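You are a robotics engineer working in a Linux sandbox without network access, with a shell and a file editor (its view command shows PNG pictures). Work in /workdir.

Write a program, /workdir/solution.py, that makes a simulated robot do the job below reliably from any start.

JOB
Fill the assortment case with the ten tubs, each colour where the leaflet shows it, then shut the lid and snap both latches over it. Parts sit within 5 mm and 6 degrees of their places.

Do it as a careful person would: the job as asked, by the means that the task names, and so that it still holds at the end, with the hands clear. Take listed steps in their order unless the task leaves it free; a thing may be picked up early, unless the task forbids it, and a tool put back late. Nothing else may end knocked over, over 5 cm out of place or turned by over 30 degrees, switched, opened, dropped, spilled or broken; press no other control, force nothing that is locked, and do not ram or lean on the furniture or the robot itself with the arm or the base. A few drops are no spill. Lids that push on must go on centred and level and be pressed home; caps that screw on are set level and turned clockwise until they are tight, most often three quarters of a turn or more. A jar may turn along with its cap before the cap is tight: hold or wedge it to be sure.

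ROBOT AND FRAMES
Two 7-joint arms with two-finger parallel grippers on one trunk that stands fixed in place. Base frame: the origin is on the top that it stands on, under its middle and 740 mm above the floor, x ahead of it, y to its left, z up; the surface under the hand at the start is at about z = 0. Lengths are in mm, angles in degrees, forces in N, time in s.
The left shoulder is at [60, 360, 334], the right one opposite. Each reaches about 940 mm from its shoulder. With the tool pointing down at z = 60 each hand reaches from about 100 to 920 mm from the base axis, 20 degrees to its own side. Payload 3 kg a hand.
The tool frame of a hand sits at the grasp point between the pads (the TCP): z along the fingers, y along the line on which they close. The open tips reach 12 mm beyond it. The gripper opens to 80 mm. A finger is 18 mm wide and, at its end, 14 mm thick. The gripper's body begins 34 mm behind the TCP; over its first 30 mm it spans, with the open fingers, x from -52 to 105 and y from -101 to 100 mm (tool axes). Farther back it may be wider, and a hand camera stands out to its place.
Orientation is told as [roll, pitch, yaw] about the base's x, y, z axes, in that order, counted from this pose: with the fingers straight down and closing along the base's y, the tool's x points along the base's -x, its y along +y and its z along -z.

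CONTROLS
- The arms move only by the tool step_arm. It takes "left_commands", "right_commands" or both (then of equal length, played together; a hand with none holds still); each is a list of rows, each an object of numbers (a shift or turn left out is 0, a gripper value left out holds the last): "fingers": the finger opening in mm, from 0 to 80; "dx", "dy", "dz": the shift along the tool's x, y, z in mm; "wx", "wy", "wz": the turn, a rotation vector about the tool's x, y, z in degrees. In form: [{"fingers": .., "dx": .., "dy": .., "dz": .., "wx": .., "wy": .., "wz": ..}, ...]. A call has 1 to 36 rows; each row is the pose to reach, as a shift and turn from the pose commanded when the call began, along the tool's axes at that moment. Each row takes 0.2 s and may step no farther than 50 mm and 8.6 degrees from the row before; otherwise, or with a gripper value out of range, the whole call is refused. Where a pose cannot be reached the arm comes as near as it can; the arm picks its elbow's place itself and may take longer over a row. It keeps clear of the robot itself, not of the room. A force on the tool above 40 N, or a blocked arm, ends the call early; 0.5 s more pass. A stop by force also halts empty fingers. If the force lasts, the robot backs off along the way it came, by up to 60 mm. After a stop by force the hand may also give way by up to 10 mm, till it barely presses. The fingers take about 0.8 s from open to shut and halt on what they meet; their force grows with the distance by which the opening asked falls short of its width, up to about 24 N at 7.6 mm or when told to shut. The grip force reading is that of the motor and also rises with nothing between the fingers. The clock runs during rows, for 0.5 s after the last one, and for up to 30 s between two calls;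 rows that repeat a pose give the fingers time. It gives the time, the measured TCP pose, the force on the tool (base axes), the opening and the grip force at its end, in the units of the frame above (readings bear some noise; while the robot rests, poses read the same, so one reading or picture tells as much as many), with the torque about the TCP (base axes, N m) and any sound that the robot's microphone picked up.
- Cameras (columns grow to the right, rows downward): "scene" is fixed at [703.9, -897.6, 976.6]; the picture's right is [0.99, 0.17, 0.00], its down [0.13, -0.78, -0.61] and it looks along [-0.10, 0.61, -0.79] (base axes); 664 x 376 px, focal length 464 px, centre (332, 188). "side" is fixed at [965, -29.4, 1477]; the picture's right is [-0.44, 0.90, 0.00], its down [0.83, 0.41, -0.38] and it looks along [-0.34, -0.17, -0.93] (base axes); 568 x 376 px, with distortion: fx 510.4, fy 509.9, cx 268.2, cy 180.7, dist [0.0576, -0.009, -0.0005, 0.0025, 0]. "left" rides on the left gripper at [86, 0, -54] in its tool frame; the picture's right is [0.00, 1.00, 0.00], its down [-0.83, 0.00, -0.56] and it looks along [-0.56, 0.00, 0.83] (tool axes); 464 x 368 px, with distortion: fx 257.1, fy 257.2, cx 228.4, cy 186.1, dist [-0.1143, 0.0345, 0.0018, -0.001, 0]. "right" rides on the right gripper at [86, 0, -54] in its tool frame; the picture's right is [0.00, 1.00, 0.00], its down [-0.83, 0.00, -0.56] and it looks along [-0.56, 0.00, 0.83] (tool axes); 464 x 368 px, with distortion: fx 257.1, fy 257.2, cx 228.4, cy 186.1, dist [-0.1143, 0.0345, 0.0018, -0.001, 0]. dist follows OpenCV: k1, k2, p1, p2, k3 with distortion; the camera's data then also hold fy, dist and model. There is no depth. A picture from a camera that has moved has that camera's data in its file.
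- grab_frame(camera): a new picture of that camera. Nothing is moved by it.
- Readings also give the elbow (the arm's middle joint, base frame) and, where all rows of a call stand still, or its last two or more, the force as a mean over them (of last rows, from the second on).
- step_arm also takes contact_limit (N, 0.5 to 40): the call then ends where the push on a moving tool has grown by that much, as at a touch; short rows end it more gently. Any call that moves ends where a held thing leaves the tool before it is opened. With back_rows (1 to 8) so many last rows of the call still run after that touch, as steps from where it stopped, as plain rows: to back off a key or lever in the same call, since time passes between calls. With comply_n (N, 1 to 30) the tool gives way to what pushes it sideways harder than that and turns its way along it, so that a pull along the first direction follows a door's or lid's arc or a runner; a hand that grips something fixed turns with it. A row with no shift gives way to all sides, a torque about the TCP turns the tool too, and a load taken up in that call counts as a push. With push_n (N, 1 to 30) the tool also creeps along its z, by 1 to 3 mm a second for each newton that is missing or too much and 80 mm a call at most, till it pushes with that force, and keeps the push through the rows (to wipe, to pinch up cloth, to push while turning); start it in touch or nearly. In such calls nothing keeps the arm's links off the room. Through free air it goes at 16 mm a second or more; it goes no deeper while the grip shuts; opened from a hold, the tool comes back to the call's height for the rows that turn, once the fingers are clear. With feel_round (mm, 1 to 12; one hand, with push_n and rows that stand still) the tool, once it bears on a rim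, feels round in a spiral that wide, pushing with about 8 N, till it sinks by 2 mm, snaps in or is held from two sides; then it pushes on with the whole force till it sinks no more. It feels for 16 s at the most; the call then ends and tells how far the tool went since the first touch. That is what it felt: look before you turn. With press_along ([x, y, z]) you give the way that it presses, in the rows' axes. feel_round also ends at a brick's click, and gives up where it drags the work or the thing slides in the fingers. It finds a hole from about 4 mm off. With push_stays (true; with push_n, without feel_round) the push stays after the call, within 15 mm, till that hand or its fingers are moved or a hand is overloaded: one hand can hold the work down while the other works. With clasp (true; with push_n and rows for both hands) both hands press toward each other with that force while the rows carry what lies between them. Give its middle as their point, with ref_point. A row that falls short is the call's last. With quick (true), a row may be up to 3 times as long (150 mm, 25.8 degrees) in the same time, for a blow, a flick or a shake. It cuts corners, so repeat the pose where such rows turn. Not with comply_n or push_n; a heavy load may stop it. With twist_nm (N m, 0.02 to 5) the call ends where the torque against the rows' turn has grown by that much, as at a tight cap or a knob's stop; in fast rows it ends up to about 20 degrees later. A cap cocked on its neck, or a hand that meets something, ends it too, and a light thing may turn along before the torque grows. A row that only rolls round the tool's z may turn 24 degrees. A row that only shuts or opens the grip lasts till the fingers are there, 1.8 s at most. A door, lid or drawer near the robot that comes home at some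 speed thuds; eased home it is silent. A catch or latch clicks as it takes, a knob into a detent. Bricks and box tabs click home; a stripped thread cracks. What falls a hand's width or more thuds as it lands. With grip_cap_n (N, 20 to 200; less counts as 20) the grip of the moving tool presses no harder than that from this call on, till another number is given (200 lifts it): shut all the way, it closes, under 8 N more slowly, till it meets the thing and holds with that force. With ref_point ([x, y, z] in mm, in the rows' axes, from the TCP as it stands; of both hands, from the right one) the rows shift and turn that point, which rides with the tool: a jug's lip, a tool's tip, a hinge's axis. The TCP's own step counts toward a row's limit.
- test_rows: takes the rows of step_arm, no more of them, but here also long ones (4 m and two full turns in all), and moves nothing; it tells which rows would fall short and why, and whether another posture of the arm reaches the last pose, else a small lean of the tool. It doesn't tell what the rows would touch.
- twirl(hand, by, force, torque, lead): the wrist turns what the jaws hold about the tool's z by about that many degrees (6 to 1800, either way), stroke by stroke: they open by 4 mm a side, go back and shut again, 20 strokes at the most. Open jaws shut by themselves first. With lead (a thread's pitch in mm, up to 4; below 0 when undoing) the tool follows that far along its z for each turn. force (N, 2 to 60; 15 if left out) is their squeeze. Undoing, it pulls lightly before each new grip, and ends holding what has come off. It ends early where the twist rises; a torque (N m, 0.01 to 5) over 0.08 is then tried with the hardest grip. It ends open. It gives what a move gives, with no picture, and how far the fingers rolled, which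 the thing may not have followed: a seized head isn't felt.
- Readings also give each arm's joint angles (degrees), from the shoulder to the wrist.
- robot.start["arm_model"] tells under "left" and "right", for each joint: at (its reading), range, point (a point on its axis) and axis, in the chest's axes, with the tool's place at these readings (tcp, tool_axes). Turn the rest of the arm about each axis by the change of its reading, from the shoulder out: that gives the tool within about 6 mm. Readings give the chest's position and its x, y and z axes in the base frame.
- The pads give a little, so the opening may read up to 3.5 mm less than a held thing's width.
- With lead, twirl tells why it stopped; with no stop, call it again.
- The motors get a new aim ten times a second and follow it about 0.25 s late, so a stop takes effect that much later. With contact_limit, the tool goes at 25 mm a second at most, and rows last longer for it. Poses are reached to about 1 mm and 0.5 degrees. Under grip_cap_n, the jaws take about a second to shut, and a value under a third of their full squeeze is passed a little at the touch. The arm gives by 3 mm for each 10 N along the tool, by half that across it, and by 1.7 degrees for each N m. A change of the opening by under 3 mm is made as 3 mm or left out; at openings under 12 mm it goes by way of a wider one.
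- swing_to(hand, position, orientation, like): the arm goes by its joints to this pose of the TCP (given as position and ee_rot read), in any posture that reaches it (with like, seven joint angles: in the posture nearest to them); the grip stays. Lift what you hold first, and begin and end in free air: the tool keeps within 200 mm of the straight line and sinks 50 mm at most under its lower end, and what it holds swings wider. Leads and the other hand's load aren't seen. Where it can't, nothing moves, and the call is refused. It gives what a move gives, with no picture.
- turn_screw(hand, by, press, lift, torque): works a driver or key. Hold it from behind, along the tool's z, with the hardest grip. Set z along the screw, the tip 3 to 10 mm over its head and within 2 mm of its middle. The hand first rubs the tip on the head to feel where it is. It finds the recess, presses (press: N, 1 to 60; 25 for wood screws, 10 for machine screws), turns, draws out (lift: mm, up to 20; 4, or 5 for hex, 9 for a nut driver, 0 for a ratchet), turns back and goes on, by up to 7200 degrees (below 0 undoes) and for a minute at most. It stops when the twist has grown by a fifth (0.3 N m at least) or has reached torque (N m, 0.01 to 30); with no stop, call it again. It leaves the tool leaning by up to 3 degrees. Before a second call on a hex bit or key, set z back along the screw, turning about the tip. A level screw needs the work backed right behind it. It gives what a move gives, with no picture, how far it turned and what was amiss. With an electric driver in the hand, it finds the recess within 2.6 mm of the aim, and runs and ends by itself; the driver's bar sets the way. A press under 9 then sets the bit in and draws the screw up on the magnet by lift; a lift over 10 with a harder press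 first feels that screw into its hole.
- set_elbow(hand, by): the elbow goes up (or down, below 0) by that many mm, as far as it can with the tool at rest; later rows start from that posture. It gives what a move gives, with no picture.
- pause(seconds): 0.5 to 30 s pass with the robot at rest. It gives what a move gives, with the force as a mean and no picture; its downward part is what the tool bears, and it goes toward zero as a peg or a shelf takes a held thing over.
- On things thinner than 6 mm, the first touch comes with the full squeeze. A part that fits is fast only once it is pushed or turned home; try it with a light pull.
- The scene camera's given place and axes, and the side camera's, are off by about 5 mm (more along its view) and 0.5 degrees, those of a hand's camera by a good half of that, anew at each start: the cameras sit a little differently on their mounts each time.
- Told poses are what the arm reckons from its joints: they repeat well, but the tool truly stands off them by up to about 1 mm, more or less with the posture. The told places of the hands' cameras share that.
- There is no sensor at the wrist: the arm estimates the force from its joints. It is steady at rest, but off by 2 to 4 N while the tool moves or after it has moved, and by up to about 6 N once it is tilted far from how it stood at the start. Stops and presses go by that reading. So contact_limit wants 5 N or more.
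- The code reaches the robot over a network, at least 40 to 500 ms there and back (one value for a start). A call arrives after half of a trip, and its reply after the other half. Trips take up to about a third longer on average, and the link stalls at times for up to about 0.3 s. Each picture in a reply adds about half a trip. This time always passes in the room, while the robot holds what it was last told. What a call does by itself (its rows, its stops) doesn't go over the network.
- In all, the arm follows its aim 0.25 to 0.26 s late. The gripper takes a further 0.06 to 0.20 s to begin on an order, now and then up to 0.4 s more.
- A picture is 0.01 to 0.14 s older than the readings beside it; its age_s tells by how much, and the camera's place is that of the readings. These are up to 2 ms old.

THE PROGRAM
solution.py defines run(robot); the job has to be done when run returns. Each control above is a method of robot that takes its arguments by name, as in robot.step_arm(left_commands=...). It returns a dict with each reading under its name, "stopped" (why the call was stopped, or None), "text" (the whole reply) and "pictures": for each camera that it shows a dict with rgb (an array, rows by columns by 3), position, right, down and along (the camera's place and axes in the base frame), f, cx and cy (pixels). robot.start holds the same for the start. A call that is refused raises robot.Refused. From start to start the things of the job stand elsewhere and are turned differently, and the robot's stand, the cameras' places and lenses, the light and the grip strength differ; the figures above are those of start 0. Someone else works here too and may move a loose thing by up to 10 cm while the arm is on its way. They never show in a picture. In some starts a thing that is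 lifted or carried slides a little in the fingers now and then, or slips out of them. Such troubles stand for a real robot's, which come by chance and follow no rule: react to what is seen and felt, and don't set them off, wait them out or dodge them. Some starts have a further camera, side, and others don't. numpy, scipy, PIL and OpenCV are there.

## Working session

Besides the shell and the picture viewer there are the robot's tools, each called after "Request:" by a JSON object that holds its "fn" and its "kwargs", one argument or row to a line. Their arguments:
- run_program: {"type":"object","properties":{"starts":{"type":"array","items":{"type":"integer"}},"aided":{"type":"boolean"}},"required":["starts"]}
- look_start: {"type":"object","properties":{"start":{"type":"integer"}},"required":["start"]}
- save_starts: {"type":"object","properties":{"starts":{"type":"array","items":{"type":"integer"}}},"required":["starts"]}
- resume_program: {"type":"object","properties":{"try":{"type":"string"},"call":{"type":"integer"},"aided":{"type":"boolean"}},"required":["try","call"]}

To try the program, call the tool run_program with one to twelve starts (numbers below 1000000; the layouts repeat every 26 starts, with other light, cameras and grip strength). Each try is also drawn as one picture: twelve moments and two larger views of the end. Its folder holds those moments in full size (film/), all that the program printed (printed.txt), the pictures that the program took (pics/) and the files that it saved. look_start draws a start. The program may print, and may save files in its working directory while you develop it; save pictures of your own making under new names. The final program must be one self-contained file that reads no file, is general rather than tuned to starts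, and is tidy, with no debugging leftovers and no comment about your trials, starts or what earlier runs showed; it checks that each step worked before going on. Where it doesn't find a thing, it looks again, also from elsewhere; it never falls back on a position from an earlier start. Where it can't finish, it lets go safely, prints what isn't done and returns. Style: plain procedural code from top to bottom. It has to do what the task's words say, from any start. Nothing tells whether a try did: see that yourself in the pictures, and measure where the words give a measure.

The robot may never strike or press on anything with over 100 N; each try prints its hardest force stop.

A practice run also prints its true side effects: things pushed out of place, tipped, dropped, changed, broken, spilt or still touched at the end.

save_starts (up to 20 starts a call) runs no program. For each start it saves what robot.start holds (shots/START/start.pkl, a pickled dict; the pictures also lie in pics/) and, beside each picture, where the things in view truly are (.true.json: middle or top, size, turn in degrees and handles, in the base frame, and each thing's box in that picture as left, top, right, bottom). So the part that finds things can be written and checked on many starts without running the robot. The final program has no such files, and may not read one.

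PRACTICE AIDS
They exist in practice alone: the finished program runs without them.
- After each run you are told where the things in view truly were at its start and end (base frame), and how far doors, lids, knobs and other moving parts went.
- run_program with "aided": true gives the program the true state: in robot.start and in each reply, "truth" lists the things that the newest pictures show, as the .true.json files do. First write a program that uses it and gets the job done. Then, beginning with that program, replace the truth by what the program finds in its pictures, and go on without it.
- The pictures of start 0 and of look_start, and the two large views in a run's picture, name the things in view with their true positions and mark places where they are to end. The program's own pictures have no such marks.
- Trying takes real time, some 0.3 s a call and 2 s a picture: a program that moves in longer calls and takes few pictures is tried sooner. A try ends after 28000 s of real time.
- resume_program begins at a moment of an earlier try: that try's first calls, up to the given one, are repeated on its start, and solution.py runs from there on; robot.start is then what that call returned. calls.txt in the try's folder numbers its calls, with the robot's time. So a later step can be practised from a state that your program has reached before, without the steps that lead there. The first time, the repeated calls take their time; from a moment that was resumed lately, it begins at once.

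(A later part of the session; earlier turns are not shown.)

```bash
cd /workdir && cat src/a_head.py src/b_shapes.py src/c_motion.py
```

```text
"""Fills the assortment case as its leaflet shows, shuts the lid and snaps both latches.

Poses are 4x4 matrices in the base frame (mm, degrees). A solid is an array of its eight corners.
"""
import itertools

import cv2
import numpy as np
from scipy.ndimage import gaussian_filter, gaussian_filter1d, maximum_filter, minimum_filter
from scipy.spatial.transform import Rotation

HANDS = ("right", "left")
SIDE = dict(right=1, left=-1)  # the arms mirror each other
UP = np.array([0.0, 0.0, 1.0])
S = {}  # what the program knows at present


# ---------------------------------------------------------------- geometry

CORNERS = np.array([[-1, -1], [1, -1], [1, 1], [-1, 1]])
FACES = np.array([(0, 3, 2, 1), (4, 5, 6, 7), (0, 1, 5, 4), (1, 2, 6, 5), (2, 3, 7, 6), (3, 0, 4, 7)])
FACE_LEFT_OF = {(face[i - 1], face[i]): n for n, face in enumerate(FACES) for i in range(4)}
EDGES = np.array([(a, b, n, FACE_LEFT_OF[b, a]) for (a, b), n in FACE_LEFT_OF.items() if a < b])
NO_FACE = 6


def frame(place=(0, 0, 0), turn=(0, 0, 0)):
    """A pose from a place and a rotation vector."""
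    pose = np.eye(4)
    pose[:3, :3] = cv2.Rodrigues(np.radians(np.array(turn, float)))[0]
    pose[:3, 3] = place
    return pose


def apply(pose, points):
    return np.asarray(points, float) @ pose[:3, :3].T + pose[:3, 3]


def inverse(pose):
    return np.linalg.inv(pose)


def turn_of(pose):
    return np.degrees(Rotation.from_matrix(pose[:3, :3]).as_rotvec())


def heading(pose):
    return np.degrees(np.arctan2(pose[1, 0], pose[0, 0]))


def shifted(pose, by):
    return frame(by) @ pose


def raised(pose, height):
    return shifted(pose, UP * max(height - pose[2, 3], 0))


def apart(first, second):
    """The distance and the angle between two poses."""
    return np.linalg.norm(first[:3, 3] - second[:3, 3]), np.linalg.norm(turn_of(inverse(first) @ second))


def tool_pose(place, yaw, pitch=0):
    """The tool pointing down, turned by yaw, then leant about the line on which its fingers close."""
    return frame(place, (0, 0, yaw)) @ frame(turn=(0, 180 + pitch, 0))


def lean_and_yaw(pose):
    """Splits a tool pose into its lean from straight down (a rotation vector) and its yaw."""
    axis = np.cross(-UP, pose[:3, 2])
    size = np.linalg.norm(axis)
    lean = axis / max(size, 1e-9) * np.degrees(np.arctan2(size, -pose[2, 2]))
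    return lean, heading(frame(turn=-lean) @ pose) + 180


def wrap(angle):
    return (angle + 180) % 360 - 180


def ramp(value, zero, one):
    return np.clip((value - zero) / (one - zero), 0, 1)


def rectangle(xs, ys, z):
    return np.array([(xs[0], ys[0], z), (xs[1], ys[0], z), (xs[1], ys[1], z), (xs[0], ys[1], z)], float)


def block(xs, ys, zs):
    return np.vstack([rectangle(xs, ys, z) for z in zs])


def face_normals(solids):
    corners = solids[..., FACES, :]
    normals = np.cross(corners[..., 2, :] - corners[..., 0, :], corners[..., 3, :] - corners[..., 1, :])
    return normals / np.linalg.norm(normals, axis=-1, keepdims=True)


def gap(solids, others, far=30):
    """The least distance between two groups of solids, by separating axes, up to far; negative where they overlap."""
    solids, others = np.reshape(solids, (-1, 8, 3)), np.reshape(others, (-1, 8, 3))
    rough = np.maximum(solids.min(1)[:, None] - others.max(1), others.min(1) - solids.max(1)[:, None]).max(-1)
    mine, theirs = np.nonzero(rough < far)
    if not len(mine):
        return far
    first, second = solids[mine], others[theirs]
    sides = [solid[:, [1, 3, 4]] - solid[:, :1] for solid in (first, second)]
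    across = np.cross(sides[0][:, :, None], sides[1][:, None]).reshape(-1, 9, 3) + 1e-6
    across /= np.linalg.norm(across, axis=-1, keepdims=True)
    axes = np.concatenate([face_normals(first), face_normals(second), across], 1).transpose(0, 2, 1)
    first, second = first @ axes, second @ axes
    return min(far, np.maximum(first.min(1) - second.max(1), second.min(1) - first.max(1)).max(1).min())


# ---------------------------------------------------------------- the shapes of things

def outline(corners, edges):
    """What the pictures are matched with: corners, edges (two corners and the faces on either side) and faces."""
    normals = face_normals(corners[:8])
    return dict(corners=corners, edges=np.array(edges), normals=normals, levels=(corners[FACES[:, 0]] * normals).sum(1))


def tub_shape(half):
    """A tub's frame lies in its middle, with y along its 55 mm side. It has a lip and a window on top."""
    body = np.vstack([rectangle((2.6 - half, half - 2.6), (-24.3, 24.3), -22), rectangle((-half, half), (-27.5, 27.5), 22)])
    window = rectangle((8 - half, half - 8), (-17.5, 17.5), 22)
    under_lip = rectangle((1 - half, half - 1), (-26.5, 26.5), 20)
    window_edges = [(8 + (i + 1) % 4, 8 + i, 1, NO_FACE) for i in range(4)]
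    top_edges = [(4 + i, 4 + (i + 1) % 4, 1, NO_FACE) for i in range(4)]
    body_edges = [(a, b + 8 * (b == a + 4), left, right) for a, b, left, right in EDGES]
    corners = np.vstack([body, window, under_lip])
    return dict(outline(corners, body_edges + window_edges), solid=body, top=outline(corners, top_edges + window_edges))


COLOURS = ("orange", "white", "red", "yellow", "blue", "green")
BIG = ("orange", "white")
TUB = {colour: tub_shape(40.5 if colour in BIG else 20) for colour in COLOURS}
RESTS = [frame(turn=turn) for turn in ((0, 0, 0), (0, 87, 0), (86, 0, 0), (180, 0, 0))]

# The case's frame lies on the table under its middle, with y toward the hinge.
FLOOR, RIM, LID_TOP = 6.0, 50.5, 55.5
HINGE, LID_OPEN, LID_REACH = np.array([0, 61.5, 53]), 108, 133
LATCH_X, LATCH_Y, LATCH_Z, LATCH_OPEN, LATCH_REACH = (-75, 75), -62.5, 27, 65, 31
CASE = outline(block((-126, 126), (-59.3, 59.3), (0, RIM)), EDGES)
CASE_FRONT = outline(CASE["corners"], EDGES[(CASE["corners"][EDGES[:, :2], 1] < 0).any(1)])
SHUT_CASE = outline(np.vstack([CASE["corners"][:4], rectangle((-126.3, 126.3), (-60.6, 59.3), LID_TOP)]), EDGES)
WALLS = [block(xs, ys, (0, RIM)) for xs, ys in (((-126, 126), (-59.3, -56.3)), ((-126, 126), (56.3, 59.3)),
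                                                ((-126, -123), (-59.3, 59.3)), ((123, 126), (-59.3, 59.3)))]

# The leaflet's frame lies in the middle of its lower edge; the sheet leans back from there.
SHEET = frame((0, 0, 5), (62, 0, 0))
LEAFLET = outline(apply(SHEET, block((-210, 210), (0, 297), (-2, 0))), EDGES[(EDGES[:, :2] % 4 < 2).any(1)])
PLAN_MIDDLE, PLAN_CELL, POCKET = np.array([100.5, 47]), np.array([20.2, 28]), np.array([41, 56])

TABLE_TOP = block((-500, 1500), (-1500, 1500), (-50, 12))
HAND = [block((-20, 20), (-101, 101), (-70, -34)), block((-24, 24), (-101, 101), (-120, -70)),
        block((-53, -29), (-17, 17), (-82, -41)), block((68, 105), (-21, 21), (-82, -46)),
        block((20, 70), (-6, 6), (-96, -64)), block((-43, 43), (-43, 43), (-290, -98)),
        block((-25, 25), (-97, 97), (-158, -110))]
TIPS = rectangle((-9, 9), (-14, 14), 12)  # of the shut fingers
ELBOW = [block((-52, 52), (-98, 98), (-120, 52))]
FOREARM = [block((-55, 55), (-55, 55), (-384, 48)), block((-48, 48), (55, 125), (-200, 42))]
CAMERA_AT, CAMERA_ALONG = np.array([86, 0, -54]), np.array([-0.563, 0, 0.8265])


def lid_solids(angle):
    hinge = frame(HINGE, (-angle, 0, 0))
    return apply(hinge, [block((-127, 127), (-122, 0), (-3, 3)), block((-31, 31), (-LID_REACH - 1, -120), (-3, 3))])


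def latch_solid(x, angle):
    return apply(frame((x, LATCH_Y, LATCH_Z), (angle, 0, 0)), block((-18, 18), (-1.5, 10.5), (0, LATCH_REACH + 0.5)))


def finger_solids(opening):
    y = opening / 2
    finger = [block((-9, 9), (y, y + 14), (-5, 12)),
              np.vstack([rectangle((-14, 14), (y, y + 30), -34), rectangle((-9, 9), (y, y + 14), -5)])]
    return [*finger, *(np.array(finger) * [-1, -1, 1])]


def tub_solid(tub):
    return apply(tub["pose"], TUB[tub["colour"]]["solid"])


def held_solid(pose):
    """The held tub with the tool at this pose."""
    return apply(pose @ inverse(S["held"]["grip"]), TUB[S["held"]["colour"]]["solid"])


def case_solids():
    parts = [*WALLS, *lid_solids(S["lid"]), *(latch_solid(x, angle) for x, angle in S["latches"].items())]
    return list(apply(S["case"], parts))


def seat_pose(slot):
    return S["case"] @ frame((*slot["place"], FLOOR + 22))


def things(leave_out=None):
    """All that is known to stand on the table."""
    solids = [tub_solid(tub) for tub in S["tubs"] if tub is not leave_out]
    if S["case"] is not None:
        solids += case_solids()
        solids += [apply(seat_pose(slot), TUB[slot["colour"]]["solid"]) for slot in S["slots"] if slot["filled"]]
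    if S["leaflet"] is not None:
        solids.append(apply(S["leaflet"], LEAFLET["corners"]))
    return solids


# ---------------------------------------------------------------- the arms

def other_hand(hand):
    return HANDS[1 - HANDS.index(hand)]


def tool(hand):
    pose = frame(S["now"][hand + "_position"])
    pose[:3, :3] = Rotation.from_euler("xyz", S["now"][hand + "_ee_rot"], degrees=True).as_matrix()
    return pose @ frame(turn=(0, 180, 0))


def joints(hand):
    return np.array(S["now"][hand + "_joint angles"])


def opening(hand):
    return S["now"][hand + "_width"]


def force(hand):
    return np.array(S["now"][hand + "_ft_force"])


def arm(hand, angles):
    """The tool's pose at these joint angles, and a point on each joint's axis with its direction."""
    model = S["robot"].start["arm_model"][hand]
    pose, points, axes = S["chest"], [], []
    for at, point, axis, angle in zip(model["at"], np.array(model["point"]), np.array(model["axis"]), angles):
        points.append(apply(pose, point))
        axes.append(pose[:3, :3] @ axis)
        turn = frame(turn=axis * (angle - at))
        turn[:3, 3] = point - turn[:3, :3] @ point
        pose = pose @ turn
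    end = frame(model["tcp"])
    end[:3, :3] = np.transpose(model["tool_axes"])
    return pose @ end, np.array(points), np.array(axes)


def hand_solids(pose, *widths):
    return apply(pose, HAND + [solid for width in widths for solid in finger_solids(width)])


def arm_solids(hand, angles):
    """The elbow, and the forearm, which bulges toward the robot's middle."""
    _, points, axes = arm(hand, angles)
    solids = []
    for joint, parts in ((3, ELBOW), (5, FOREARM)):
        along, inward = SIDE[hand] * axes[joint - 1:joint + 1]
        pose = frame(points[joint])
        pose[:3, :3] = np.transpose([np.cross(inward, along), inward, along])
        solids.extend(apply(pose, parts))
    return np.array(solids)


def bearing(hand, pose):
    """In which direction from its shoulder the arm has to reach for a pose."""
    x, y, _ = apply(pose, (0, 0, -200)) - S["shoulder"][hand]
    return np.degrees(np.arctan2(y, x))


def solve(hand, angles, goal, margin=1, free=True):
    """The posture that the arm comes to on its way to a pose, or None where it would fall short."""
    low, high = np.transpose(S["robot"].start["arm_model"][hand]["range"]) + [[margin], [-margin]]
    least_bend = min(35 + margin, angles[3] - 1)  # of the elbow
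    for _ in range(16):
        pose, points, axes = arm(hand, angles)
        error = np.r_[(goal[:3, 3] - pose[:3, 3]) / 300, cv2.Rodrigues(goal[:3, :3] @ pose[:3, :3].T)[0][:, 0]]
        if abs(error).max() < 0.005:
            return angles if angles[3] > least_bend else None
        rates = np.vstack([np.cross(axes, pose[:3, 3] - points).T / 300, axes.T]) * free
        for _ in range(2):
            step = np.degrees(rates.T @ np.linalg.solve(rates @ rates.T + 3e-4 * np.eye(6), error))
            rates = rates * ~((angles <= low) & (step < 0) | (angles >= high) & (step > 0))
        angles = np.clip(angles + step * min(1, 30 / (abs(step).max() + 1e-6)), low, high)
    return None


def postures(hand, goal):
    """The clear postures in which the arm reaches a pose with room to spare: elbow up, then swung to either side."""
    outward = SIDE[hand] * bearing(hand, goal)
    roll = wrap(outward - SIDE[hand] * lean_and_yaw(goal)[1] + 45) - 45
    in_range = np.linalg.norm((apply(goal, (0, 0, -200)) - S["shoulder"][hand])[:2]) < 840
    for lift, swing, fixed in ((30, 0, 2), (30, 0, 7), (38, 60, 1), (38, -60, 1), (58, 70, 1), (58, -70, 1)) if in_range else ():
        angles = solve(hand, np.array([outward - 0.9 * swing, lift, swing, 130, -swing, 50, roll]), goal, 6, np.arange(7) != fixed)
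        if angles is not None and angles[5] > (30 if swing else 18) and gap(arm_solids(hand, angles), things()) > 14:
            yield angles


def posture(hand, goal):
    return next(postures(hand, goal), None)


def glide(start, goal, step=35, degrees=8, full_turns=0):
    """Poses in even steps from start to goal; with a full turn the wrist goes the other way round."""
    (lean, yaw), (last_lean, last_yaw) = lean_and_yaw(start), lean_and_yaw(goal)
    turn, shift = wrap(last_yaw - yaw) + 360 * full_turns, goal[:3, 3] - start[:3, 3]
    count = int(max(np.linalg.norm(shift) / step, np.hypot(np.linalg.norm(last_lean - lean), 1.05 * turn) / degrees)) + 1
    return [frame(start[:3, 3] + shift * part, lean + (last_lean - lean) * part) @ tool_pose((0, 0, 0), yaw + turn * part)
            for part in np.arange(1, count + 1) / count]


def follow(hand, angles, stations):
    """The legs from each of these poses to the next and the postures on the way, or None where the arm can't follow."""
    legs, chain = [], [angles]
    for start, goal in itertools.pairwise(stations):
        turn = wrap(lean_and_yaw(goal)[1] - lean_and_yaw(start)[1])
        roll = chain[-1][6] + 45 + SIDE[hand] * (wrap(bearing(hand, goal) - bearing(hand, start)) - turn)
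        legs.append(glide(start, goal, full_turns=SIDE[hand] * round(roll / 360) * (abs(turn) > 20)))
        for pose in legs[-1]:
            chain.append(solve(hand, chain[-1], pose))
            if chain[-1] is None:
                return None
    return legs, chain


def rows_for(hand, poses):
    back = inverse(tool(hand))
    return [dict(zip(("dx", "dy", "dz", "wx", "wy", "wz"), map(float, [*(back @ pose)[:3, 3], *turn_of(back @ pose)])))
            for pose in poses]


def ask(control, **arguments):
    """Calls one of the robot's controls. Gives the reply, or None if the call was refused."""
    try:
        reply = getattr(S["robot"], control)(**arguments)
    except S["robot"].Refused:
        return None
    S["now"].update(reply)
    S["heard"] += str(reply.get("heard", ""))
    return reply


def in_reach(hand, poses):
    """Whether the robot itself says that it can go through these poses, clear of its body and its other arm."""
    rows, turn = rows_for(hand, poses[::-(len(poses) // 36 + 1)][::-1]), np.zeros(3)
    for row in rows:  # a turn has to count on past half a circle
        short = np.array([row["wx"], row["wy"], row["wz"]])
        turn = min(short, short * (1 - 360 / (np.linalg.norm(short) + 1e-6)), key=lambda way: np.linalg.norm(way - turn))
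        row["wx"], row["wy"], row["wz"] = turn.tolist()
    reply = ask("test_rows", **{hand + "_commands": rows})
    return reply is not None and "fall short" not in reply["text"]


def play(hand, poses, widths=None, **options):
    """Moves a hand through poses. True if it got to the last one."""
    for first in range(0, len(poses), 35):
        part = poses[first:first + 35]
        rows = rows_for(hand, part)
        if widths is not None:
            for row, width in zip(rows, np.broadcast_to(widths, len(poses))[first:]):
                row["fingers"] = float(width)
        reply = ask("step_arm", **{hand + "_commands": rows + rows[-1:]}, **options)
        if reply is None or reply["stopped"] or max(apart(tool(hand), part[-1])) > 6:
            return False
    return True


def move(hand, goal, step=25):
    return play(hand, glide(tool(hand), goal, step))


def feel(hand, goal, limit=8):
    """Moves slowly toward a pose and stops at a touch. Gives the distance that was left."""
    play(hand, glide(tool(hand), goal, 4, 2), contact_limit=limit)
    return apart(tool(hand), goal)[0]


def set_fingers(hand, width):
    ask("step_arm", **{hand + "_commands": [dict(fingers=float(width))] * 2})


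def route(hand, goal, width=None, onward=()):
    """The legs of the lowest clear way to a pose (up, across, down) after which the arm can go onward, or None."""
    here, other = tool(hand), other_hand(hand)
    around = [TABLE_TOP, *things(), *hand_solids(tool(other), opening(other)), *arm_solids(other, joints(other))]
    body = list(hand_solids(np.eye(4), opening(hand), opening(hand) if width is None else width))
    if S["held"] and hand == S["hand"]:
        body.append(held_solid(np.eye(4)))

    def room(start, end):
        return gap([apply(pose, body) for pose in [start] + glide(start, end, 20, 5)], around)

    for height in (0, 150, 190, 230, 270, 320, 380):
        start, end = raised(here, height), raised(goal, height)
        if any(room(low, high) < min(room(low, low) - 1.5, 10) or room(high, high) < 16 for low, high in ((here, start), (goal, end))):
            continue
        legs, chain = follow(hand, joints(hand), [here, start, end, goal, *onward]) or (None, None)
        if not legs or min(room(*step) for step in itertools.pairwise([start] + legs[1])) < 16:
            continue
        arms = [arm_solids(hand, angles) for angles in chain]
        if gap(arms, around) > min(gap(arms[0], around) - 1, 8) and in_reach(hand, [*itertools.chain(*legs)]):
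            return legs[:3]
    return None


def go_along(hand, legs, width=None):
    return legs is not None and all(max(apart(tool(hand), leg[-1])) < 1.5 or play(hand, leg, width) for leg in legs)


def swing_over(hand, goal, onward):
    """Brings the arm high over a pose by its joints, in a posture from which it can go down to it and onward."""
    high, here = raised(goal, 360), tool(hand)
    ways = (follow(hand, angles, [*onward[::-1], goal, high]) for angles in postures(hand, [goal, *onward][-1]))
    turn = Rotation.from_matrix((high @ frame(turn=(0, 180, 0)))[:3, :3]).as_euler("xyz", degrees=True)
    for _, chain in filter(None, ways):
        if gap([arm_solids(hand, angles) for angles in chain], things()) < 8:
            continue
        for place in (high[:3, 3], (max(here[0, 3], 480), here[1, 3], 360), (500, -300 * SIDE[hand], 380)):
            if go_along(hand, route(hand, tool_pose(place, lean_and_yaw(tool(hand))[1]))) and ask(
                    "swing_to", hand=hand, position=high[:3, 3].tolist(), orientation=turn.tolist(), like=chain[-1].tolist()):
                return True
    return False


def travel(hand, goal, width=None, onward=()):
    """Takes a hand to a pose through free air. True if it got there."""
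    legs = route(hand, goal, width, onward)
    if legs is None and swing_over(hand, goal, onward):
        legs = route(hand, goal, width, onward)
    return go_along(hand, legs, width)


def park(hand):
    goal = tool_pose((430, 630, 350), 0) if hand == "left" else tool_pose((430, -700, 350), 0)
    return apart(tool(hand), goal)[0] < 10 or travel(hand, goal)


def take_turn(hand):
    """Clears the way for a hand. False if the other one can't make room."""
    S["hand"] = hand
    return park(other_hand(hand)) or park(hand) and park(other_hand(hand))
```

```bash
cd /workdir && cat src/f_plan.py src/z_dev.py; ls runs
```

```text
# ---------------------------------------------------------------- planning; a cost of inf means that it can't be done

HOVER = 100
PITCHES = (0, 10, -10, 20, -20, 30, -30, 38, -38, 46, -46, 52, -52)
DEPTH_COSTS = {5: 0, 10: 2, -1: 4}
OFFSET_COSTS = {0: 0, 10: 4, -10: 4, 16: 16, -16: 16}
RELEASES = ((0, 0, range(2, 27, 2)), (2.5, 0, range(12, 27, 2)), (28, 2.3, range(4, 11, 2)))  # lean, shift back, drops
PINCH = 74  # the opening of the fingers at a latch


def reach(hand, place):
    return np.linalg.norm(place[:2] - S["shoulder"][hand][:2])


def nearer_hand(place):
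    return min(HANDS, key=lambda hand: reach(hand, place))


def alike(pose, other):
    return abs(pose - other)[:3, :3].max() < 0.3 and abs(pose - other).max() < 20


def reach_cost(hand, pose):
    angles = posture(hand, pose)
    if angles is None or any(name == hand and alike(pose, other) for name, other in S["barred"]):
        return np.inf
    return 0.1 * max(reach(hand, pose[:3, 3]) - 700, 0) + 0.1 * max(abs(angles[6] + 45) - 110, 0) + 0.15 * abs(angles[2])


def grips(tub):
    """Ways to hold a tub, the plainest first: cost, the tool's pose in the tub's frame, and the width between the pads."""
    half, up, found = TUB[tub["colour"]]["solid"].max(0), tub["pose"][2, :3], []
    for face, across, flip in itertools.product(range(3), range(3), (1, -1)):
        if face == across or abs(up[face]) < 0.5 or half[across] > 30:
            continue
        square, y, z = np.eye(4), flip * np.eye(3)[across], -np.sign(up[face]) * np.eye(3)[face]
        square[:3, :3] = np.transpose([np.cross(y, z), y, z])
        for pitch, depth, offset in itertools.product(PITCHES, DEPTH_COSTS, OFFSET_COSTS):
            grip = square @ frame((offset, 0, depth - half[face]), (0, pitch, 0))
            pose = tub["pose"] @ grip
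            lean = np.degrees(np.arccos(np.clip(-pose[2, 2], -1, 1)))
            misses = sum(alike(pose, missed) for missed in S["missed"])
            if lean < 54:
                cost = 0.1 * abs(pitch) + 0.1 * lean + OFFSET_COSTS[offset] + DEPTH_COSTS[depth] + 10 * misses
                found.append((cost, grip, 2 * half[across]))
    return sorted(found, key=lambda entry: entry[0])


def way_in(tub, grip, width):
    """The best straight way to a grip and back: cost, the shift out to where the hand hovers, the fingers' opening."""
    pose, body, others = tub["pose"] @ grip, tub_solid(tub), things(tub)
    best = np.inf, None, None
    if gap(apply(pose, finger_solids(width)), others) < 0:
        return best
    for cost, way in enumerate((-pose[:3, 2], UP)):
        shifts = [way * part * HOVER for part in (0, 0.15, 0.35, 0.65, 1)] + [way * HOVER + UP * rise for rise in (40, 90)]
        for spare in (16, 9):
            hand = hand_solids(pose, width + spare)
            room = gap([hand + shift for shift in shifts], [TABLE_TOP, body, *others])
            total = 2 * cost + 2.5 * max(7.5 - room, 0)
            if room > 2 and total < best[0] and gap([body + shift for shift in shifts], others) > min(gap(body, others), 4) - 2:
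                best = total, way * HOVER, width + spare
        if best[0] < 2:
            break
    return best


def best_release(hand, start, colour, grip, width, slot):
    """Where to let a tub go so that it drops into its pocket: cost, and the tool's poses over the case and at the release.

    The tub may lean toward the latches, about its front edge, to keep the hand clear of the lid.
    """
    around, best = things(), (np.inf, None)
    for flip, (roll, shift, rises) in itertools.product((0, 180), RELEASES):
        cost, poses = np.inf, None
        for rise in reversed(rises):
            edge = frame((slot["place"][0], slot["place"][1] - 24.3 + shift, FLOOR + rise), (roll, 0, 0))
            pose = S["case"] @ edge @ frame((0, 24.3, 22), (0, 0, flip))
            room = gap([hand_solids(shifted(pose @ grip, UP * height), width, width + 16) for height in (0, 20, 50)], around)
            if room < 1.5 or gap(apply(pose, TUB[colour]["solid"]), around) < -0.6:
                break
            if (total := 0.2 * rise + 0.7 * roll + 3 * max(3.5 - room, 0)) < cost:
                cost, poses = total, [shifted(pose @ grip, UP * (RIM + 18 - FLOOR - rise)), pose @ grip]
        if cost < best[0]:
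            cost += reach_cost(hand, poses[1]) + 0.03 * apart(start, poses[1])[1]
            best = min(best, (cost, poses), key=lambda entry: entry[0])
    return best


def gates(hand, start, hover):
    """Stations on a low way round the case to its front, so that a tub that slips out falls only a little, on the table."""
    (x, y, height), (goal_x, _, goal_height) = apply(inverse(S["case"]), [start[:3, 3], hover[:3, 3]])
    corner, gate = start.copy(), hover.copy()
    corner[:3, 3] = apply(S["case"], (np.copysign(185, x), -105, max(height, goal_height)))
    gate[:3, 3] = apply(S["case"], (goal_x, -105, goal_height))
    return [pose for pose in ([corner, gate] if y > -70 else [gate])
            if reach_cost(hand, pose) < 15 and gap(hand_solids(pose, 80), things()) > 20]


def turns_left(colour, pose):
    """How many quarter turns stand a tub up from the side on which it would come to rest."""
    axis = abs(pose[2, :3]).argmax()
    if axis == 2:
        return 0 if pose[2, 2] > 0 else 2
    return 2 if axis == 1 and colour in BIG else 1


def best_pitch(colour, grip):
    """How to lean the tool to set a tub down most nearly upright: cost, pitch, and the tool's height as the tub touches."""
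    found = [(np.inf, 0, 0)]
    for pitch in range(-52, 53, 4):
        hand = tool_pose((0, 0, 0), 0, pitch)
        pose = hand @ inverse(grip)
        tilt = np.degrees(np.arccos(min(abs(pose[2, :3]).max(), 1)))
        if tilt < 24:
            height = -apply(pose, TUB[colour]["solid"])[:, 2].min()
            if hand_solids(hand, 70)[..., 2].min() + height > 14:
                found.append((60 * turns_left(colour, pose) + 0.5 * tilt + 0.1 * abs(pitch), pitch, height))
    return min(found)


def best_spot(hand, colour, grip, for_both):
    """The tool's pose as a tub touches the table at an even, open place in easy reach, if need be of both hands; or None."""
    cost, pitch, height = best_pitch(colour, grip)
    around, rated = things(), []
    for rough, place in S["spots"] if cost < np.inf else ():
        room = gap(block((-35, 35), (-35, 35), (0, 200)) + place, around, 70)
        stretch = max(abs(reach(taker, place) - 560) for taker in (HANDS if for_both else [hand]))
        if room > 10 and abs(reach(hand, place) - 560) < 220:
            rated.append((100 * rough - 0.6 * room + 0.3 * max(stretch - 100, 0) + 0.03 * apart(tool(hand), frame(place))[0], place))
    for _, place in sorted(rated, key=lambda entry: entry[0])[:12]:
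        outward = np.degrees(np.arctan2(*(place - S["shoulder"][hand])[1::-1]))
        for yaw in sorted(outward + np.arange(0, 360, 45), key=lambda yaw: abs(wrap(yaw - lean_and_yaw(tool(hand))[1]))):
            pose = tool_pose(place + UP * height, yaw, pitch)
            if gap([hand_solids(shifted(pose, UP * rise), 80) for rise in (0, 60, 120)], around) > 10 and reach_cost(hand, pose) < 12:
                return pose
    return None


def plan_move(tub, slot):
    """The best way to take a tub to its pocket, or without a slot to a better place on the table. None if there is none."""
    best = dict(cost=np.inf)
    for cost, grip, width in grips(tub):
        if cost >= best["cost"]:
            break
        if not slot:
            cost += best_pitch(tub["colour"], grip)[0]
        if cost >= best["cost"] or slot and grip[2, 3] < 11.5:
            continue
        tight, back, spread = way_in(tub, grip, width)
        for hand in HANDS if cost + tight < best["cost"] else ():
            pose = tub["pose"] @ grip
            total = cost + tight + 2 * (hand != S["hand"]) + reach_cost(hand, pose)
            extra, release = 0, []
            if slot and total < best["cost"]:
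                extra, release = best_release(hand, pose, tub["colour"], grip, width, slot)
            if total + extra < best["cost"] and posture(hand, shifted(pose, back)) is not None:
                best = dict(cost=total + extra, tub=tub, slot=slot, hand=hand, grip=grip, width=width, back=back,
                            spread=spread, release=release)
    return best if best["cost"] < np.inf else None


def open_pairs():
    """The empty pockets that may be filled now, each with its tub, the front row first.

    A big tub at the back goes in before all others, as it needs the pockets before it empty.
    """
    empty, pairs = [slot for slot in S["slots"] if not slot["filled"]], []
    for colour in COLOURS:
        slots, tubs = ([entry for entry in entries if entry["colour"] == colour] for entries in (empty, S["tubs"]))
        pairs += min((list(zip(order, tubs)) for order in itertools.permutations(slots)), key=lambda chosen: sum(
            apart(seat_pose(slot), tub["pose"])[0] ** 2 for slot, tub in chosen))
    first = [slot["place"][0] for slot in empty if slot["colour"] in BIG and slot["place"][1] > 0]
    pairs.sort(key=lambda pair: (pair[0]["place"][0] not in first, pair[0]["place"][1]))
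    return [(slot, tub) for slot, tub in pairs if slot["place"][1] > 0 or all(abs(slot["place"][0] - x) > 55 for x in first)]


def lid_arc(flip, first_roll, last_roll):
    """Poses and openings by which the fingers, astride the lid's tab, tip the lid over and let it down gently."""
    poses, widths = [], []
    for angle in np.interp(np.arange(52), (0, 5, 11, 17, 23, 51), (LID_OPEN, 80, 40, 15, 7, -4)):
        width = np.interp(angle, (15, 60), (48, 22))
        tab = apply(frame(HINGE, (-angle, 0, 0)), (0, -LID_REACH, 0))
        offset = 0, np.interp(angle, (85, LID_OPEN), (width / 2, 0)), np.interp(angle, (0, 70), (2, -2))
        roll = np.interp(angle, (0, 70, LID_OPEN), (last_roll, max(10, first_roll), first_roll))
        poses.append(S["case"] @ frame(tab, (roll, 0, 0)) @ tool_pose(offset, flip))
        widths.append(width)
    return poses, widths


def plan_lid():
    """The hand that shuts the lid, with its poses and openings, or None."""
    best, found = np.inf, None
    for hand, flip, first_roll, last_roll in itertools.product(HANDS, (0, 180), (-10, 5, 20), (40, 30)):
        poses, widths = lid_arc(flip, first_roll, last_roll)
        cost = 0.3 * first_roll - 0.6 * last_roll + max(reach_cost(hand, pose) for pose in poses[:34:11])
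        if cost < best and gap([apply(pose, HAND) for pose in poses[:8]], things()) > 8:
            best, found = cost, (hand, poses, widths)
    return found


def latch_arc(x, flip, pitch, slant):
    """Poses by which one finger raises a latch up to its snap while the other comes down over the lid."""
    turn, poses = tool_pose((0, 0, 0), flip, pitch), []
    corner = min(apply(turn, TIPS * [1, 0, 1]), key=lambda point: point[2]) * [bool(pitch), 0, 1]
    for angle, ahead in [(LATCH_OPEN, 8), *((angle, 0) for angle in np.linspace(LATCH_OPEN, 9, 10))]:
        end = apply(frame((x, LATCH_Y - 1.5 - ahead - 0.12 * abs(slant), LATCH_Z), (angle, 0, 0)), LATCH_REACH * UP)
        overlap, clearance = np.interp(angle, (9, 30), (4.6, 8)), np.interp(angle, (9, 30), (1, 4))
        roll = np.degrees(np.arcsin((LID_TOP + clearance + overlap - end[2]) / PINCH))
        pad = S["case"] @ frame(end, (0, 0, slant)) @ frame(turn=(roll, 0, 0))
        poses.append(pad @ shifted(turn, (0, PINCH / 2, -overlap) - corner))
    return poses


def plan_latch(x):
    """The hand that snaps a latch, with its poses, or None."""
    best, found = np.inf, None
    for slant, pitch, hand, flip in itertools.product((0, 24, -24), (0, 15, -15, 28, -28), HANDS, (0, 180)):
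        poses, cost = latch_arc(x, flip, pitch, slant), abs(slant) + abs(pitch) + 2 * (hand != S["hand"])
        if cost < best and (room := gap([apply(pose, HAND) for pose in poses], things(), 12)) > 3:
            cost += 5 * (12 - room) + max(reach_cost(hand, pose) for pose in poses[::5])
            if cost < best:
                best, found = cost, (hand, poses)
    return found


import sys, pickle, time, traceback, copy
np.set_printoptions(suppress=True, linewidth=200, precision=1)
D = dict(n=0, truth=[], depth=0, states={}, log=open("log.txt", "w"))
def say(*a):
    print(f"{D['n']:4d} {S['now']['clock']:5.0f}s" + " " * D["depth"], *a, file=D["log"], flush=True)
def state():
    return copy.deepcopy({k: v for k, v in S.items() if k not in ("robot", "now", "spots")})
class Proxy:
    def __init__(s, robot): s.r = robot; s.start = robot.start; s.Refused = robot.Refused
    def __getattr__(s, name):
        def call(**k):
            try: r = getattr(s.r, name)(**k)
            except s.r.Refused as e:
                D["n"] += 1; say("REFUSED", name, str(e)[:200]); raise
            D["n"] += 1
            if r.get("truth"): D["truth"] = r["truth"]
            if name == "grab_frame" and k["camera"] in HANDS: D["states"][D["n"]] = dict(S=state(), width=opening(k["camera"]), hand=k["camera"], truth=r.get("truth"), raw={a: b for a, b in r["pictures"][k["camera"]].items() if a != "rgb"})
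            if name == "swing_to": say("swing", k["hand"], np.array(k["like"]), "->", np.array(r[k["hand"] + "_joint angles"]))
            if name == "test_rows" and "fall short" in r["text"]: say("VETO", r["text"][:130])
            if r.get("stopped"): say("STOP", str(r["stopped"])[:75].replace("the force on the tool", "force"))
            if r.get("heard"): say("heard", r["heard"], *([f"{h} w{r[h + '_width']} g{r[h + '_finger_force']} F{r[h + '_ft_force']}" for h in HANDS if h + "_commands" in k]))
            if name == "step_arm" and S["lid"] == 0 and sys._getframe(3).f_code.co_name == "pinch_latch":
                h = "left" if "left_commands" in k else "right"; say("pinch", r[h + "_width"], r[h + "_finger_force"], np.array(r[h + "_ft_force"]) @ S["case"][:3, :3], apply(inverse(S["case"]), r[h + "_position"]))
            if name == "step_arm":
                h = "left" if "left_commands" in k else "right"; row = k[h + "_commands"][-1]
                goal = tool(h) @ frame([row.get(a, 0) for a in ("dx", "dy", "dz")], [row.get(a, 0) for a in ("wx", "wy", "wz")])
                miss = np.linalg.norm(goal[:3, 3] - r[h + "_position"])
                if miss > (13 if S["lid"] == 0 else 6) and not r.get("stopped"): say("SHORT", h, round(miss, 1), np.array(r[h + "_joint angles"]), r["text"][:200].replace("\n", " "))
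            return r
        return call
def true_of(name, place):
    c = [t for t in D["truth"] if t["name"] == name]
    return min(c, key=lambda t: np.linalg.norm(np.subtract(t["centre"], place))) if c else None
def tub_text(colour, pose):
    t = true_of(colour + " tub", pose[:3, 3])
    text = f"{colour} {pose[:3, 3]} tilt{np.degrees(np.arccos(min(pose[2, 2], 1))):.0f}"
    return text + (f" err{pose[:3, 3] - t['centre']} tilt{t['tilt']:.0f}" if t else "")
def case_text():
    t = true_of("assortment case", (0, 0, 0))
    if not t or S["case"] is None: return str(S["case"] is not None and S["case"][:2, 3])
    E = inverse(frame([*t["centre"][:2], 0], (0, 0, t["yaw"])) @ frame((0, 2.7, 0))) @ S["case"]
    return f"case {S['case'][:2, 3]} {heading(S['case']):.1f} err{E[:2, 3]} {heading(E):.1f}"
def hook(name, before=None, after=None):
    f = globals()[name]
    def g(*a, **k):
        if before: say(name, before(*a, **k))
        D["depth"] += 1
        try: r = f(*a, **k)
        finally: D["depth"] -= 1
        text = after(r, *a, **k) if after else None
        if text is not None: say(name, "=", text)
        return r
    globals()[name] = g
_quality = quality
def quality(*a, **k):
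    D["q"] = _quality(*a, **k); return D["q"]
def seat_text(r, slot, pics):
    t = true_of(slot["colour"] + " tub", seat_pose(slot)[:3, 3])
    c = true_of("assortment case", (0, 0, 0))
    true = f"true{apply(inverse(seat_pose(slot)), t['centre'])} z{t['centre'][2]:.0f} tilt{t['tilt']:.0f}" if t else ""
    return f"{r[0]:.1f} {slot['colour']} q{D['q']:.2f} top{apply(inverse(seat_pose(slot)) @ r[1], 22 * UP) - 22 * UP} {true}"
hook("seat_error", None, seat_text)
INJECT = 0
_release_for = release_for
def release_for(hand, slot):
    poses = _release_for(hand, slot)
    if poses and INJECT:
        rng = np.random.default_rng(int(slot["place"][0] + 500 + S["case"][0, 3] // 20) + slot["checks"] + D.get("tries", 0))
        a = rng.uniform(0, 2 * np.pi)
        poses = [shifted(p, INJECT * np.array([np.cos(a), np.sin(a), 0])) for p in poses]
    return poses
_locate_case = locate_case
def locate_case(hand):
    if S["held"]: D["tries"] = D.get("tries", 0) + 1
    return _locate_case(hand)
def held_text(r, hand, pic):
    t = S["held"] and true_of(S["held"]["colour"] + " tub", pic["tool"][:3, 3])
    return f"{r} w{opening(hand)} est{inverse(S['held']['grip'])[:3, 3]} true{apply(inverse(pic['tool']), t['centre'])}" if t else str(r)
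hook("check_hold", None, held_text)
hook("survey", None, lambda r: f"{r} {case_text()} eye {[np.r_[e[:3, 3], turn_of(e)] for e in S['eye'].values()]} missing {missing_colours()} spots {len(S['spots'])}")
hook("move_tub", lambda p: tub_text(p["tub"]["colour"], p["tub"]["pose"]) + (f" {p['hand']} cost{p['cost']:.0f} w{p['width']:.0f} at{p['grip'][:3, 3]} -> {p['slot']['place'] if p['slot'] else 'spot'}" if "hand" in p else " study"))
hook("find_again", None, lambda r, pic, tub: f"GONE q{D['q']:.2f}" if r is None else f"q{D['q']:.2f} moved{np.array(apart(r, tub['pose']))} " + tub_text(tub["colour"], r))
hook("take", None, lambda r, p: f"{r} w{opening(p['hand'])}")
hook("locate_case", None, lambda r, *a: f"{bool(r)} q{D['q']:.2f} {case_text()}")
hook("feel", None, lambda r, h, *a: f"left {r:.1f} F{force(h)}" + (f" low{held_solid(tool(h))[:, 2].min():.0f}" if S["held"] else ""))
hook("case_has_moved", None, lambda r, *a: r or None)
hook("find_held", None, lambda r, pic, colour, grip: f"m{r[1]:.0f} slid{(inverse(pic['tool']) @ r[0])[:3, 3] - inverse(grip)[:3, 3]} {apart(r[0], pic['tool'] @ inverse(grip))[1]:.0f}deg" if r[1] < 230 or max(apart(r[0], pic['tool'] @ inverse(grip))) > 3.5 else None)
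hook("put_in", None, lambda r, *a: r)
hook("check_seat", None, lambda r, h, slot, pics: slot["filled"])
hook("press_home", None, lambda r, *a: r)
hook("set_down", lambda *a: "")
hook("search_near", lambda p: p, lambda r, p: f"missing {missing_colours()} " + (tub_text(S["tubs"][-1]["colour"], S["tubs"][-1]["pose"]) if S["tubs"] else ""))
hook("search", None, lambda r: f"missing {missing_colours()}")
hook("sweep", lambda *a: a)
hook("travel", None, lambda r, h, goal, *a, **k: None if r else f"FAILED {h} {goal[:3, 3]} at {tool(h)[:3, 3]} {joints(h)}")
hook("all_seated", None, lambda r: r)
hook("lid_height", None, lambda r, *a: f"{r:.1f}")
hook("shut_lid", None, lambda r: r)
hook("pinch_latch", None, lambda r, h, *a: f"{r} {h}")
hook("snap_latch", None, lambda r, x: r)
_run = run
def run(robot):
    try: _run(Proxy(robot))
    except Exception:
        traceback.print_exc(file=D["log"]); print("CRASH", traceback.format_exc()[-300:])
    D["log"].flush()
    pickle.dump(dict(states=D["states"], end=state(), spots=S["spots"]), open("states.pkl", "wb"))
003_start22
004_start0
005_start21
006_start21
007_start21
008_start21
008_start47
008_start73
009_start21
009_start47
010_start21
011_start4
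011_start7
012_start0
012_start11
012_start12
012_start14
012_start15
012_start17
012_start19
012_start2
012_start3
012_start6
012_start8
012_start9
013_start0
013_start21
013_start9
014_start26
014_start28
014_start29
014_start30
014_start31
014_start32
014_start33
014_start34
015_start26
016_start0
017_start35
017_start36
017_start37
017_start38
017_start39
017_start40
017_start41
017_start42
017_start43
017_start44
017_start45
017_start46
018_start42
019_start40
020_start44
021_start44
022_start44
023_start44
024_start44
025_start48
025_start49
025_start50
025_start51
025_start52
025_start53
025_start54
025_start55
025_start56
025_start57
025_start58
025_start60
027_start55
028_start52
028_start59
029_start52
030_start61
030_start62
030_start63
030_start64
030_start65
030_start66
030_start67
030_start68
030_start69
030_start70
030_start71
030_start72
031_start68
032_start66
```

```bash
cd /workdir && cat runs/032_start66/log.txt | cut -c1-200; for s in 61 62 63 64 65 66 67 69 70 71 72; do echo == $s; grep -n -A40 "shut_lid" runs/030_start$s/log.txt | grep -E "STOP|heard|pinch_latch" | cut -c1-160; done
```

```text
   3   635s  locate_case = True q0.88 case [ 431.6 -232.8] 86.4 err[ 1.1 -1.2] 0.4
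   6   643s   feel = left 0.8 F[ 1.4  0.1 -0.6]
   7   643s   pinch 73.9 0.0 [ 1.4 -1.4 -2.9] [-75.6 -32.9  67.3]
   9   648s   STOP stopped in row 2 (right hand): force passed its limit at 46
   9   648s   pinch 73.7 0.4 [ 0.7 -0.5  5.6] [-74.6 -32.9  63.7]
  10   649s   pinch 79.6 0.1 [-0.2 -1.7 -1.3] [-75.1 -32.3 123.5]
  10   651s  pinch_latch = False right
  13   655s  locate_case = True q0.84 case [ 430.6 -232.8] 86.7 err[ 1.1 -0.3] 0.7
  16   662s   feel = left 0.9 F[ 0.4 -0.1  0.4]
  17   662s   pinch 73.6 0.0 [-0.1 -2.2 -1.3] [-74.9 -31.9  66.7]
  19   667s   pinch 71.8 5.4 [-4.3  2.9 29.6] [-75.4 -31.3  64.1]
  20   669s   pinch 69.8 10.8 [-5.9  1.4 28.3] [-75.3 -30.4  64.2]
  21   670s   heard click right w68.2 g16.4 F[0.8, -5.9, 27.1]
  21   670s   pinch 68.2 16.4 [-5.8 -1.1 27.1] [-75.2 -30.1  64.3]
  22   672s   pinch 80.0 0.1 [-0.8 -2.5 -2.4] [-74.7 -26.1 115.8]
  22   674s  pinch_latch = True right
  22   674s snap_latch = True
  25   678s  locate_case = True q0.59 case [ 431.3 -232.6] 86.4 err[ 1.3 -0.9] 0.4
  28   685s   feel = left 0.6 F[ 1.7  0.6 -0.8]
  29   685s   pinch 74.0 0.1 [-0.7 -1.7 -0.8] [ 74.9 -31.7  66.7]
  31   690s   pinch 72.2 5.8 [-3.4  2.2 24.8] [ 75.6 -31.   64. ]
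  32   691s   pinch 70.4 12.5 [-3.  -0.8 24.1] [ 75.6 -30.3  64.1]
  33   693s   STOP stopped in row 2 (right hand): force passed its limit at 63
  33   693s   heard click right w60.7 g1.5 F[4.1, 1.0, 0.0]
  33   693s   pinch 60.7 1.5 [ 1.3 -4.  -0. ] [ 75.9 -32.   64.8]
  34   694s   pinch 79.6 0.1 [ 0.4 -1.7 -1.3] [ 75.9 -30.4 124.4]
  34   696s  pinch_latch = True right
  34   696s snap_latch = True
== 61
155- 397   642s   heard click left w60.8 g20.3 F[-10.1, 3.0, 20.8]
156- 398   646s  pinch_latch = True left
160- 409   665s   heard click left w61.6 g22.7 F[-11.4, 1.2, 15.8]
161- 410   668s  pinch_latch = True left
== 62
161- 384   639s   STOP stopped in row 2 (right hand): force passed its limit at 66
162- 384   639s   heard click right w60.8 g1.6 F[2.0, 0.6, -0.9]
163- 385   642s  pinch_latch = True right
167- 395   661s   heard click right w63.1 g15.2 F[0.1, -3.4, 22.4]
168- 396   665s  pinch_latch = True right
== 63
166- 406   719s   heard click right w59.4 g23.5 F[8.7, -0.7, 22.7]
167- 407   724s  pinch_latch = True right
171- 417   744s   heard click right w62.1 g9.3 F[2.4, 0.6, 23.8]
172- 418   748s  pinch_latch = True right
== 64
209- 495   690s   heard click right w65.2 g18.9 F[6.6, -2.0, 20.8]
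210- 496   694s  pinch_latch = True right
214- 515   721s   heard click right w64.8 g15.7 F[5.7, -1.5, 22.4]
215- 516   725s  pinch_latch = True right
== 65
147- 366   635s   heard click right w67.5 g19.3 F[0.0, -2.2, 24.0]
148- 367   639s  pinch_latch = True right
152- 378   660s   heard click right w65.7 g25.0 F[11.5, 0.9, 20.4]
153- 379   664s  pinch_latch = True right
== 66
172- 422   648s   STOP stopped in row 2 (right hand): force passed its limit at 46
173- 423   651s  pinch_latch = False right
176- 432   667s   STOP stopped in row 4 (right hand): force passed its limit at 49
177- 432   667s   heard click right w67.3 g0.1 F[1.5, -0.2, 3.4]
178- 433   671s  pinch_latch = True right
182- 443   688s   STOP stopped in row 2 (right hand): force passed its limit at 76
183- 443   688s   heard click right w61.1 g1.2 F[3.2, -0.4, 0.8]
184- 444   692s  pinch_latch = True right
== 67
211- 505   828s   heard click right w70.7 g14.0 F[-3.6, -5.9, 25.1]
212- 506   832s  pinch_latch = True right
216- 516   849s   heard click right w64.3 g13.5 F[-6.0, -10.7, 21.2]
217- 517   853s  pinch_latch = True right
== 69
177- 440   827s   heard click left w64.7 g13.3 F[1.4, -4.3, 15.4]
178- 441   832s  pinch_latch = True left
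182- 455   861s   heard click right w67.2 g18.2 F[-11.3, -8.4, 25.0]
183- 456   865s  pinch_latch = True right
== 70
159- 386   553s   heard click right w67.8 g20.2 F[0.6, -5.7, 24.4]
160- 387   556s  pinch_latch = True right
164- 397   574s   heard click right w66.9 g17.7 F[-3.1, -6.3, 24.4]
165- 398   577s  pinch_latch = True right
== 71
158- 405   672s   heard click left w57.5 g22.1 F[-8.3, -3.7, 19.2]
159- 406   676s  pinch_latch = True left
163- 419   701s   heard click right w65.8 g25.9 F[-15.3, -10.0, 27.2]
164- 420   706s  pinch_latch = True right
== 72
166- 402   582s   STOP stopped in row 2 (right hand): force passed its limit at 47
167- 402   582s   heard click right w61.1 g0.6 F[4.7, 1.3, -0.1]
168- 403   586s  pinch_latch = True right
172- 413   603s   STOP stopped in row 2 (right hand): force passed its limit at 50
173- 413   603s   heard click right w60.6 g1.6 F[4.1, 0.7, 0.4]
174- 414   606s  pinch_latch = True right
```

```bash
cd /workdir && ls runs/032_start66 runs/032_start66/film | head -40; tail -36 runs/032_start66/calls.txt | cut -c1-260; cat runs/032_start66/printed.txt | tail -20 | cut -c1-400
```

```text
runs/032_start66:
calls.txt
film
film.png
log.txt
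pics
printed.txt
solution.py
states.pkl

runs/032_start66/film:
00_0s.png
01_27s.png
02_68s.png
03_96s.png
04_124s.png
05_157s.png
06_222s.png
07_276s.png
08_340s.png
09_427s.png
10_594s.png
11_696s.png
412 629.8 s step_arm
413 631.3 s step_arm
414 631.6 s test_rows
415 635.3 s step_arm
416 635.5 s grab_frame
417 635.9 s test_rows
418 639.4 s step_arm
419 642.7 s step_arm
420 645.5 s step_arm
421 647.6 s step_arm
422 648.6 s step_arm
423 651.1 s step_arm
424 651.4 s test_rows
425 654.8 s step_arm
426 655.0 s grab_frame
427 655.4 s test_rows
428 658.9 s step_arm
429 662.1 s step_arm
430 665.0 s step_arm
431 667.1 s step_arm
432 668.6 s step_arm
433 670.5 s step_arm
434 672.0 s step_arm
435 674.5 s step_arm
436 674.7 s test_rows
437 678.0 s step_arm
438 678.2 s grab_frame
439 678.5 s test_rows
440 681.8 s step_arm
441 685.0 s step_arm
442 687.9 s step_arm
443 690.0 s step_arm
444 691.4 s step_arm
445 692.9 s step_arm
446 693.9 s step_arm
447 696.4 s step_arm
```

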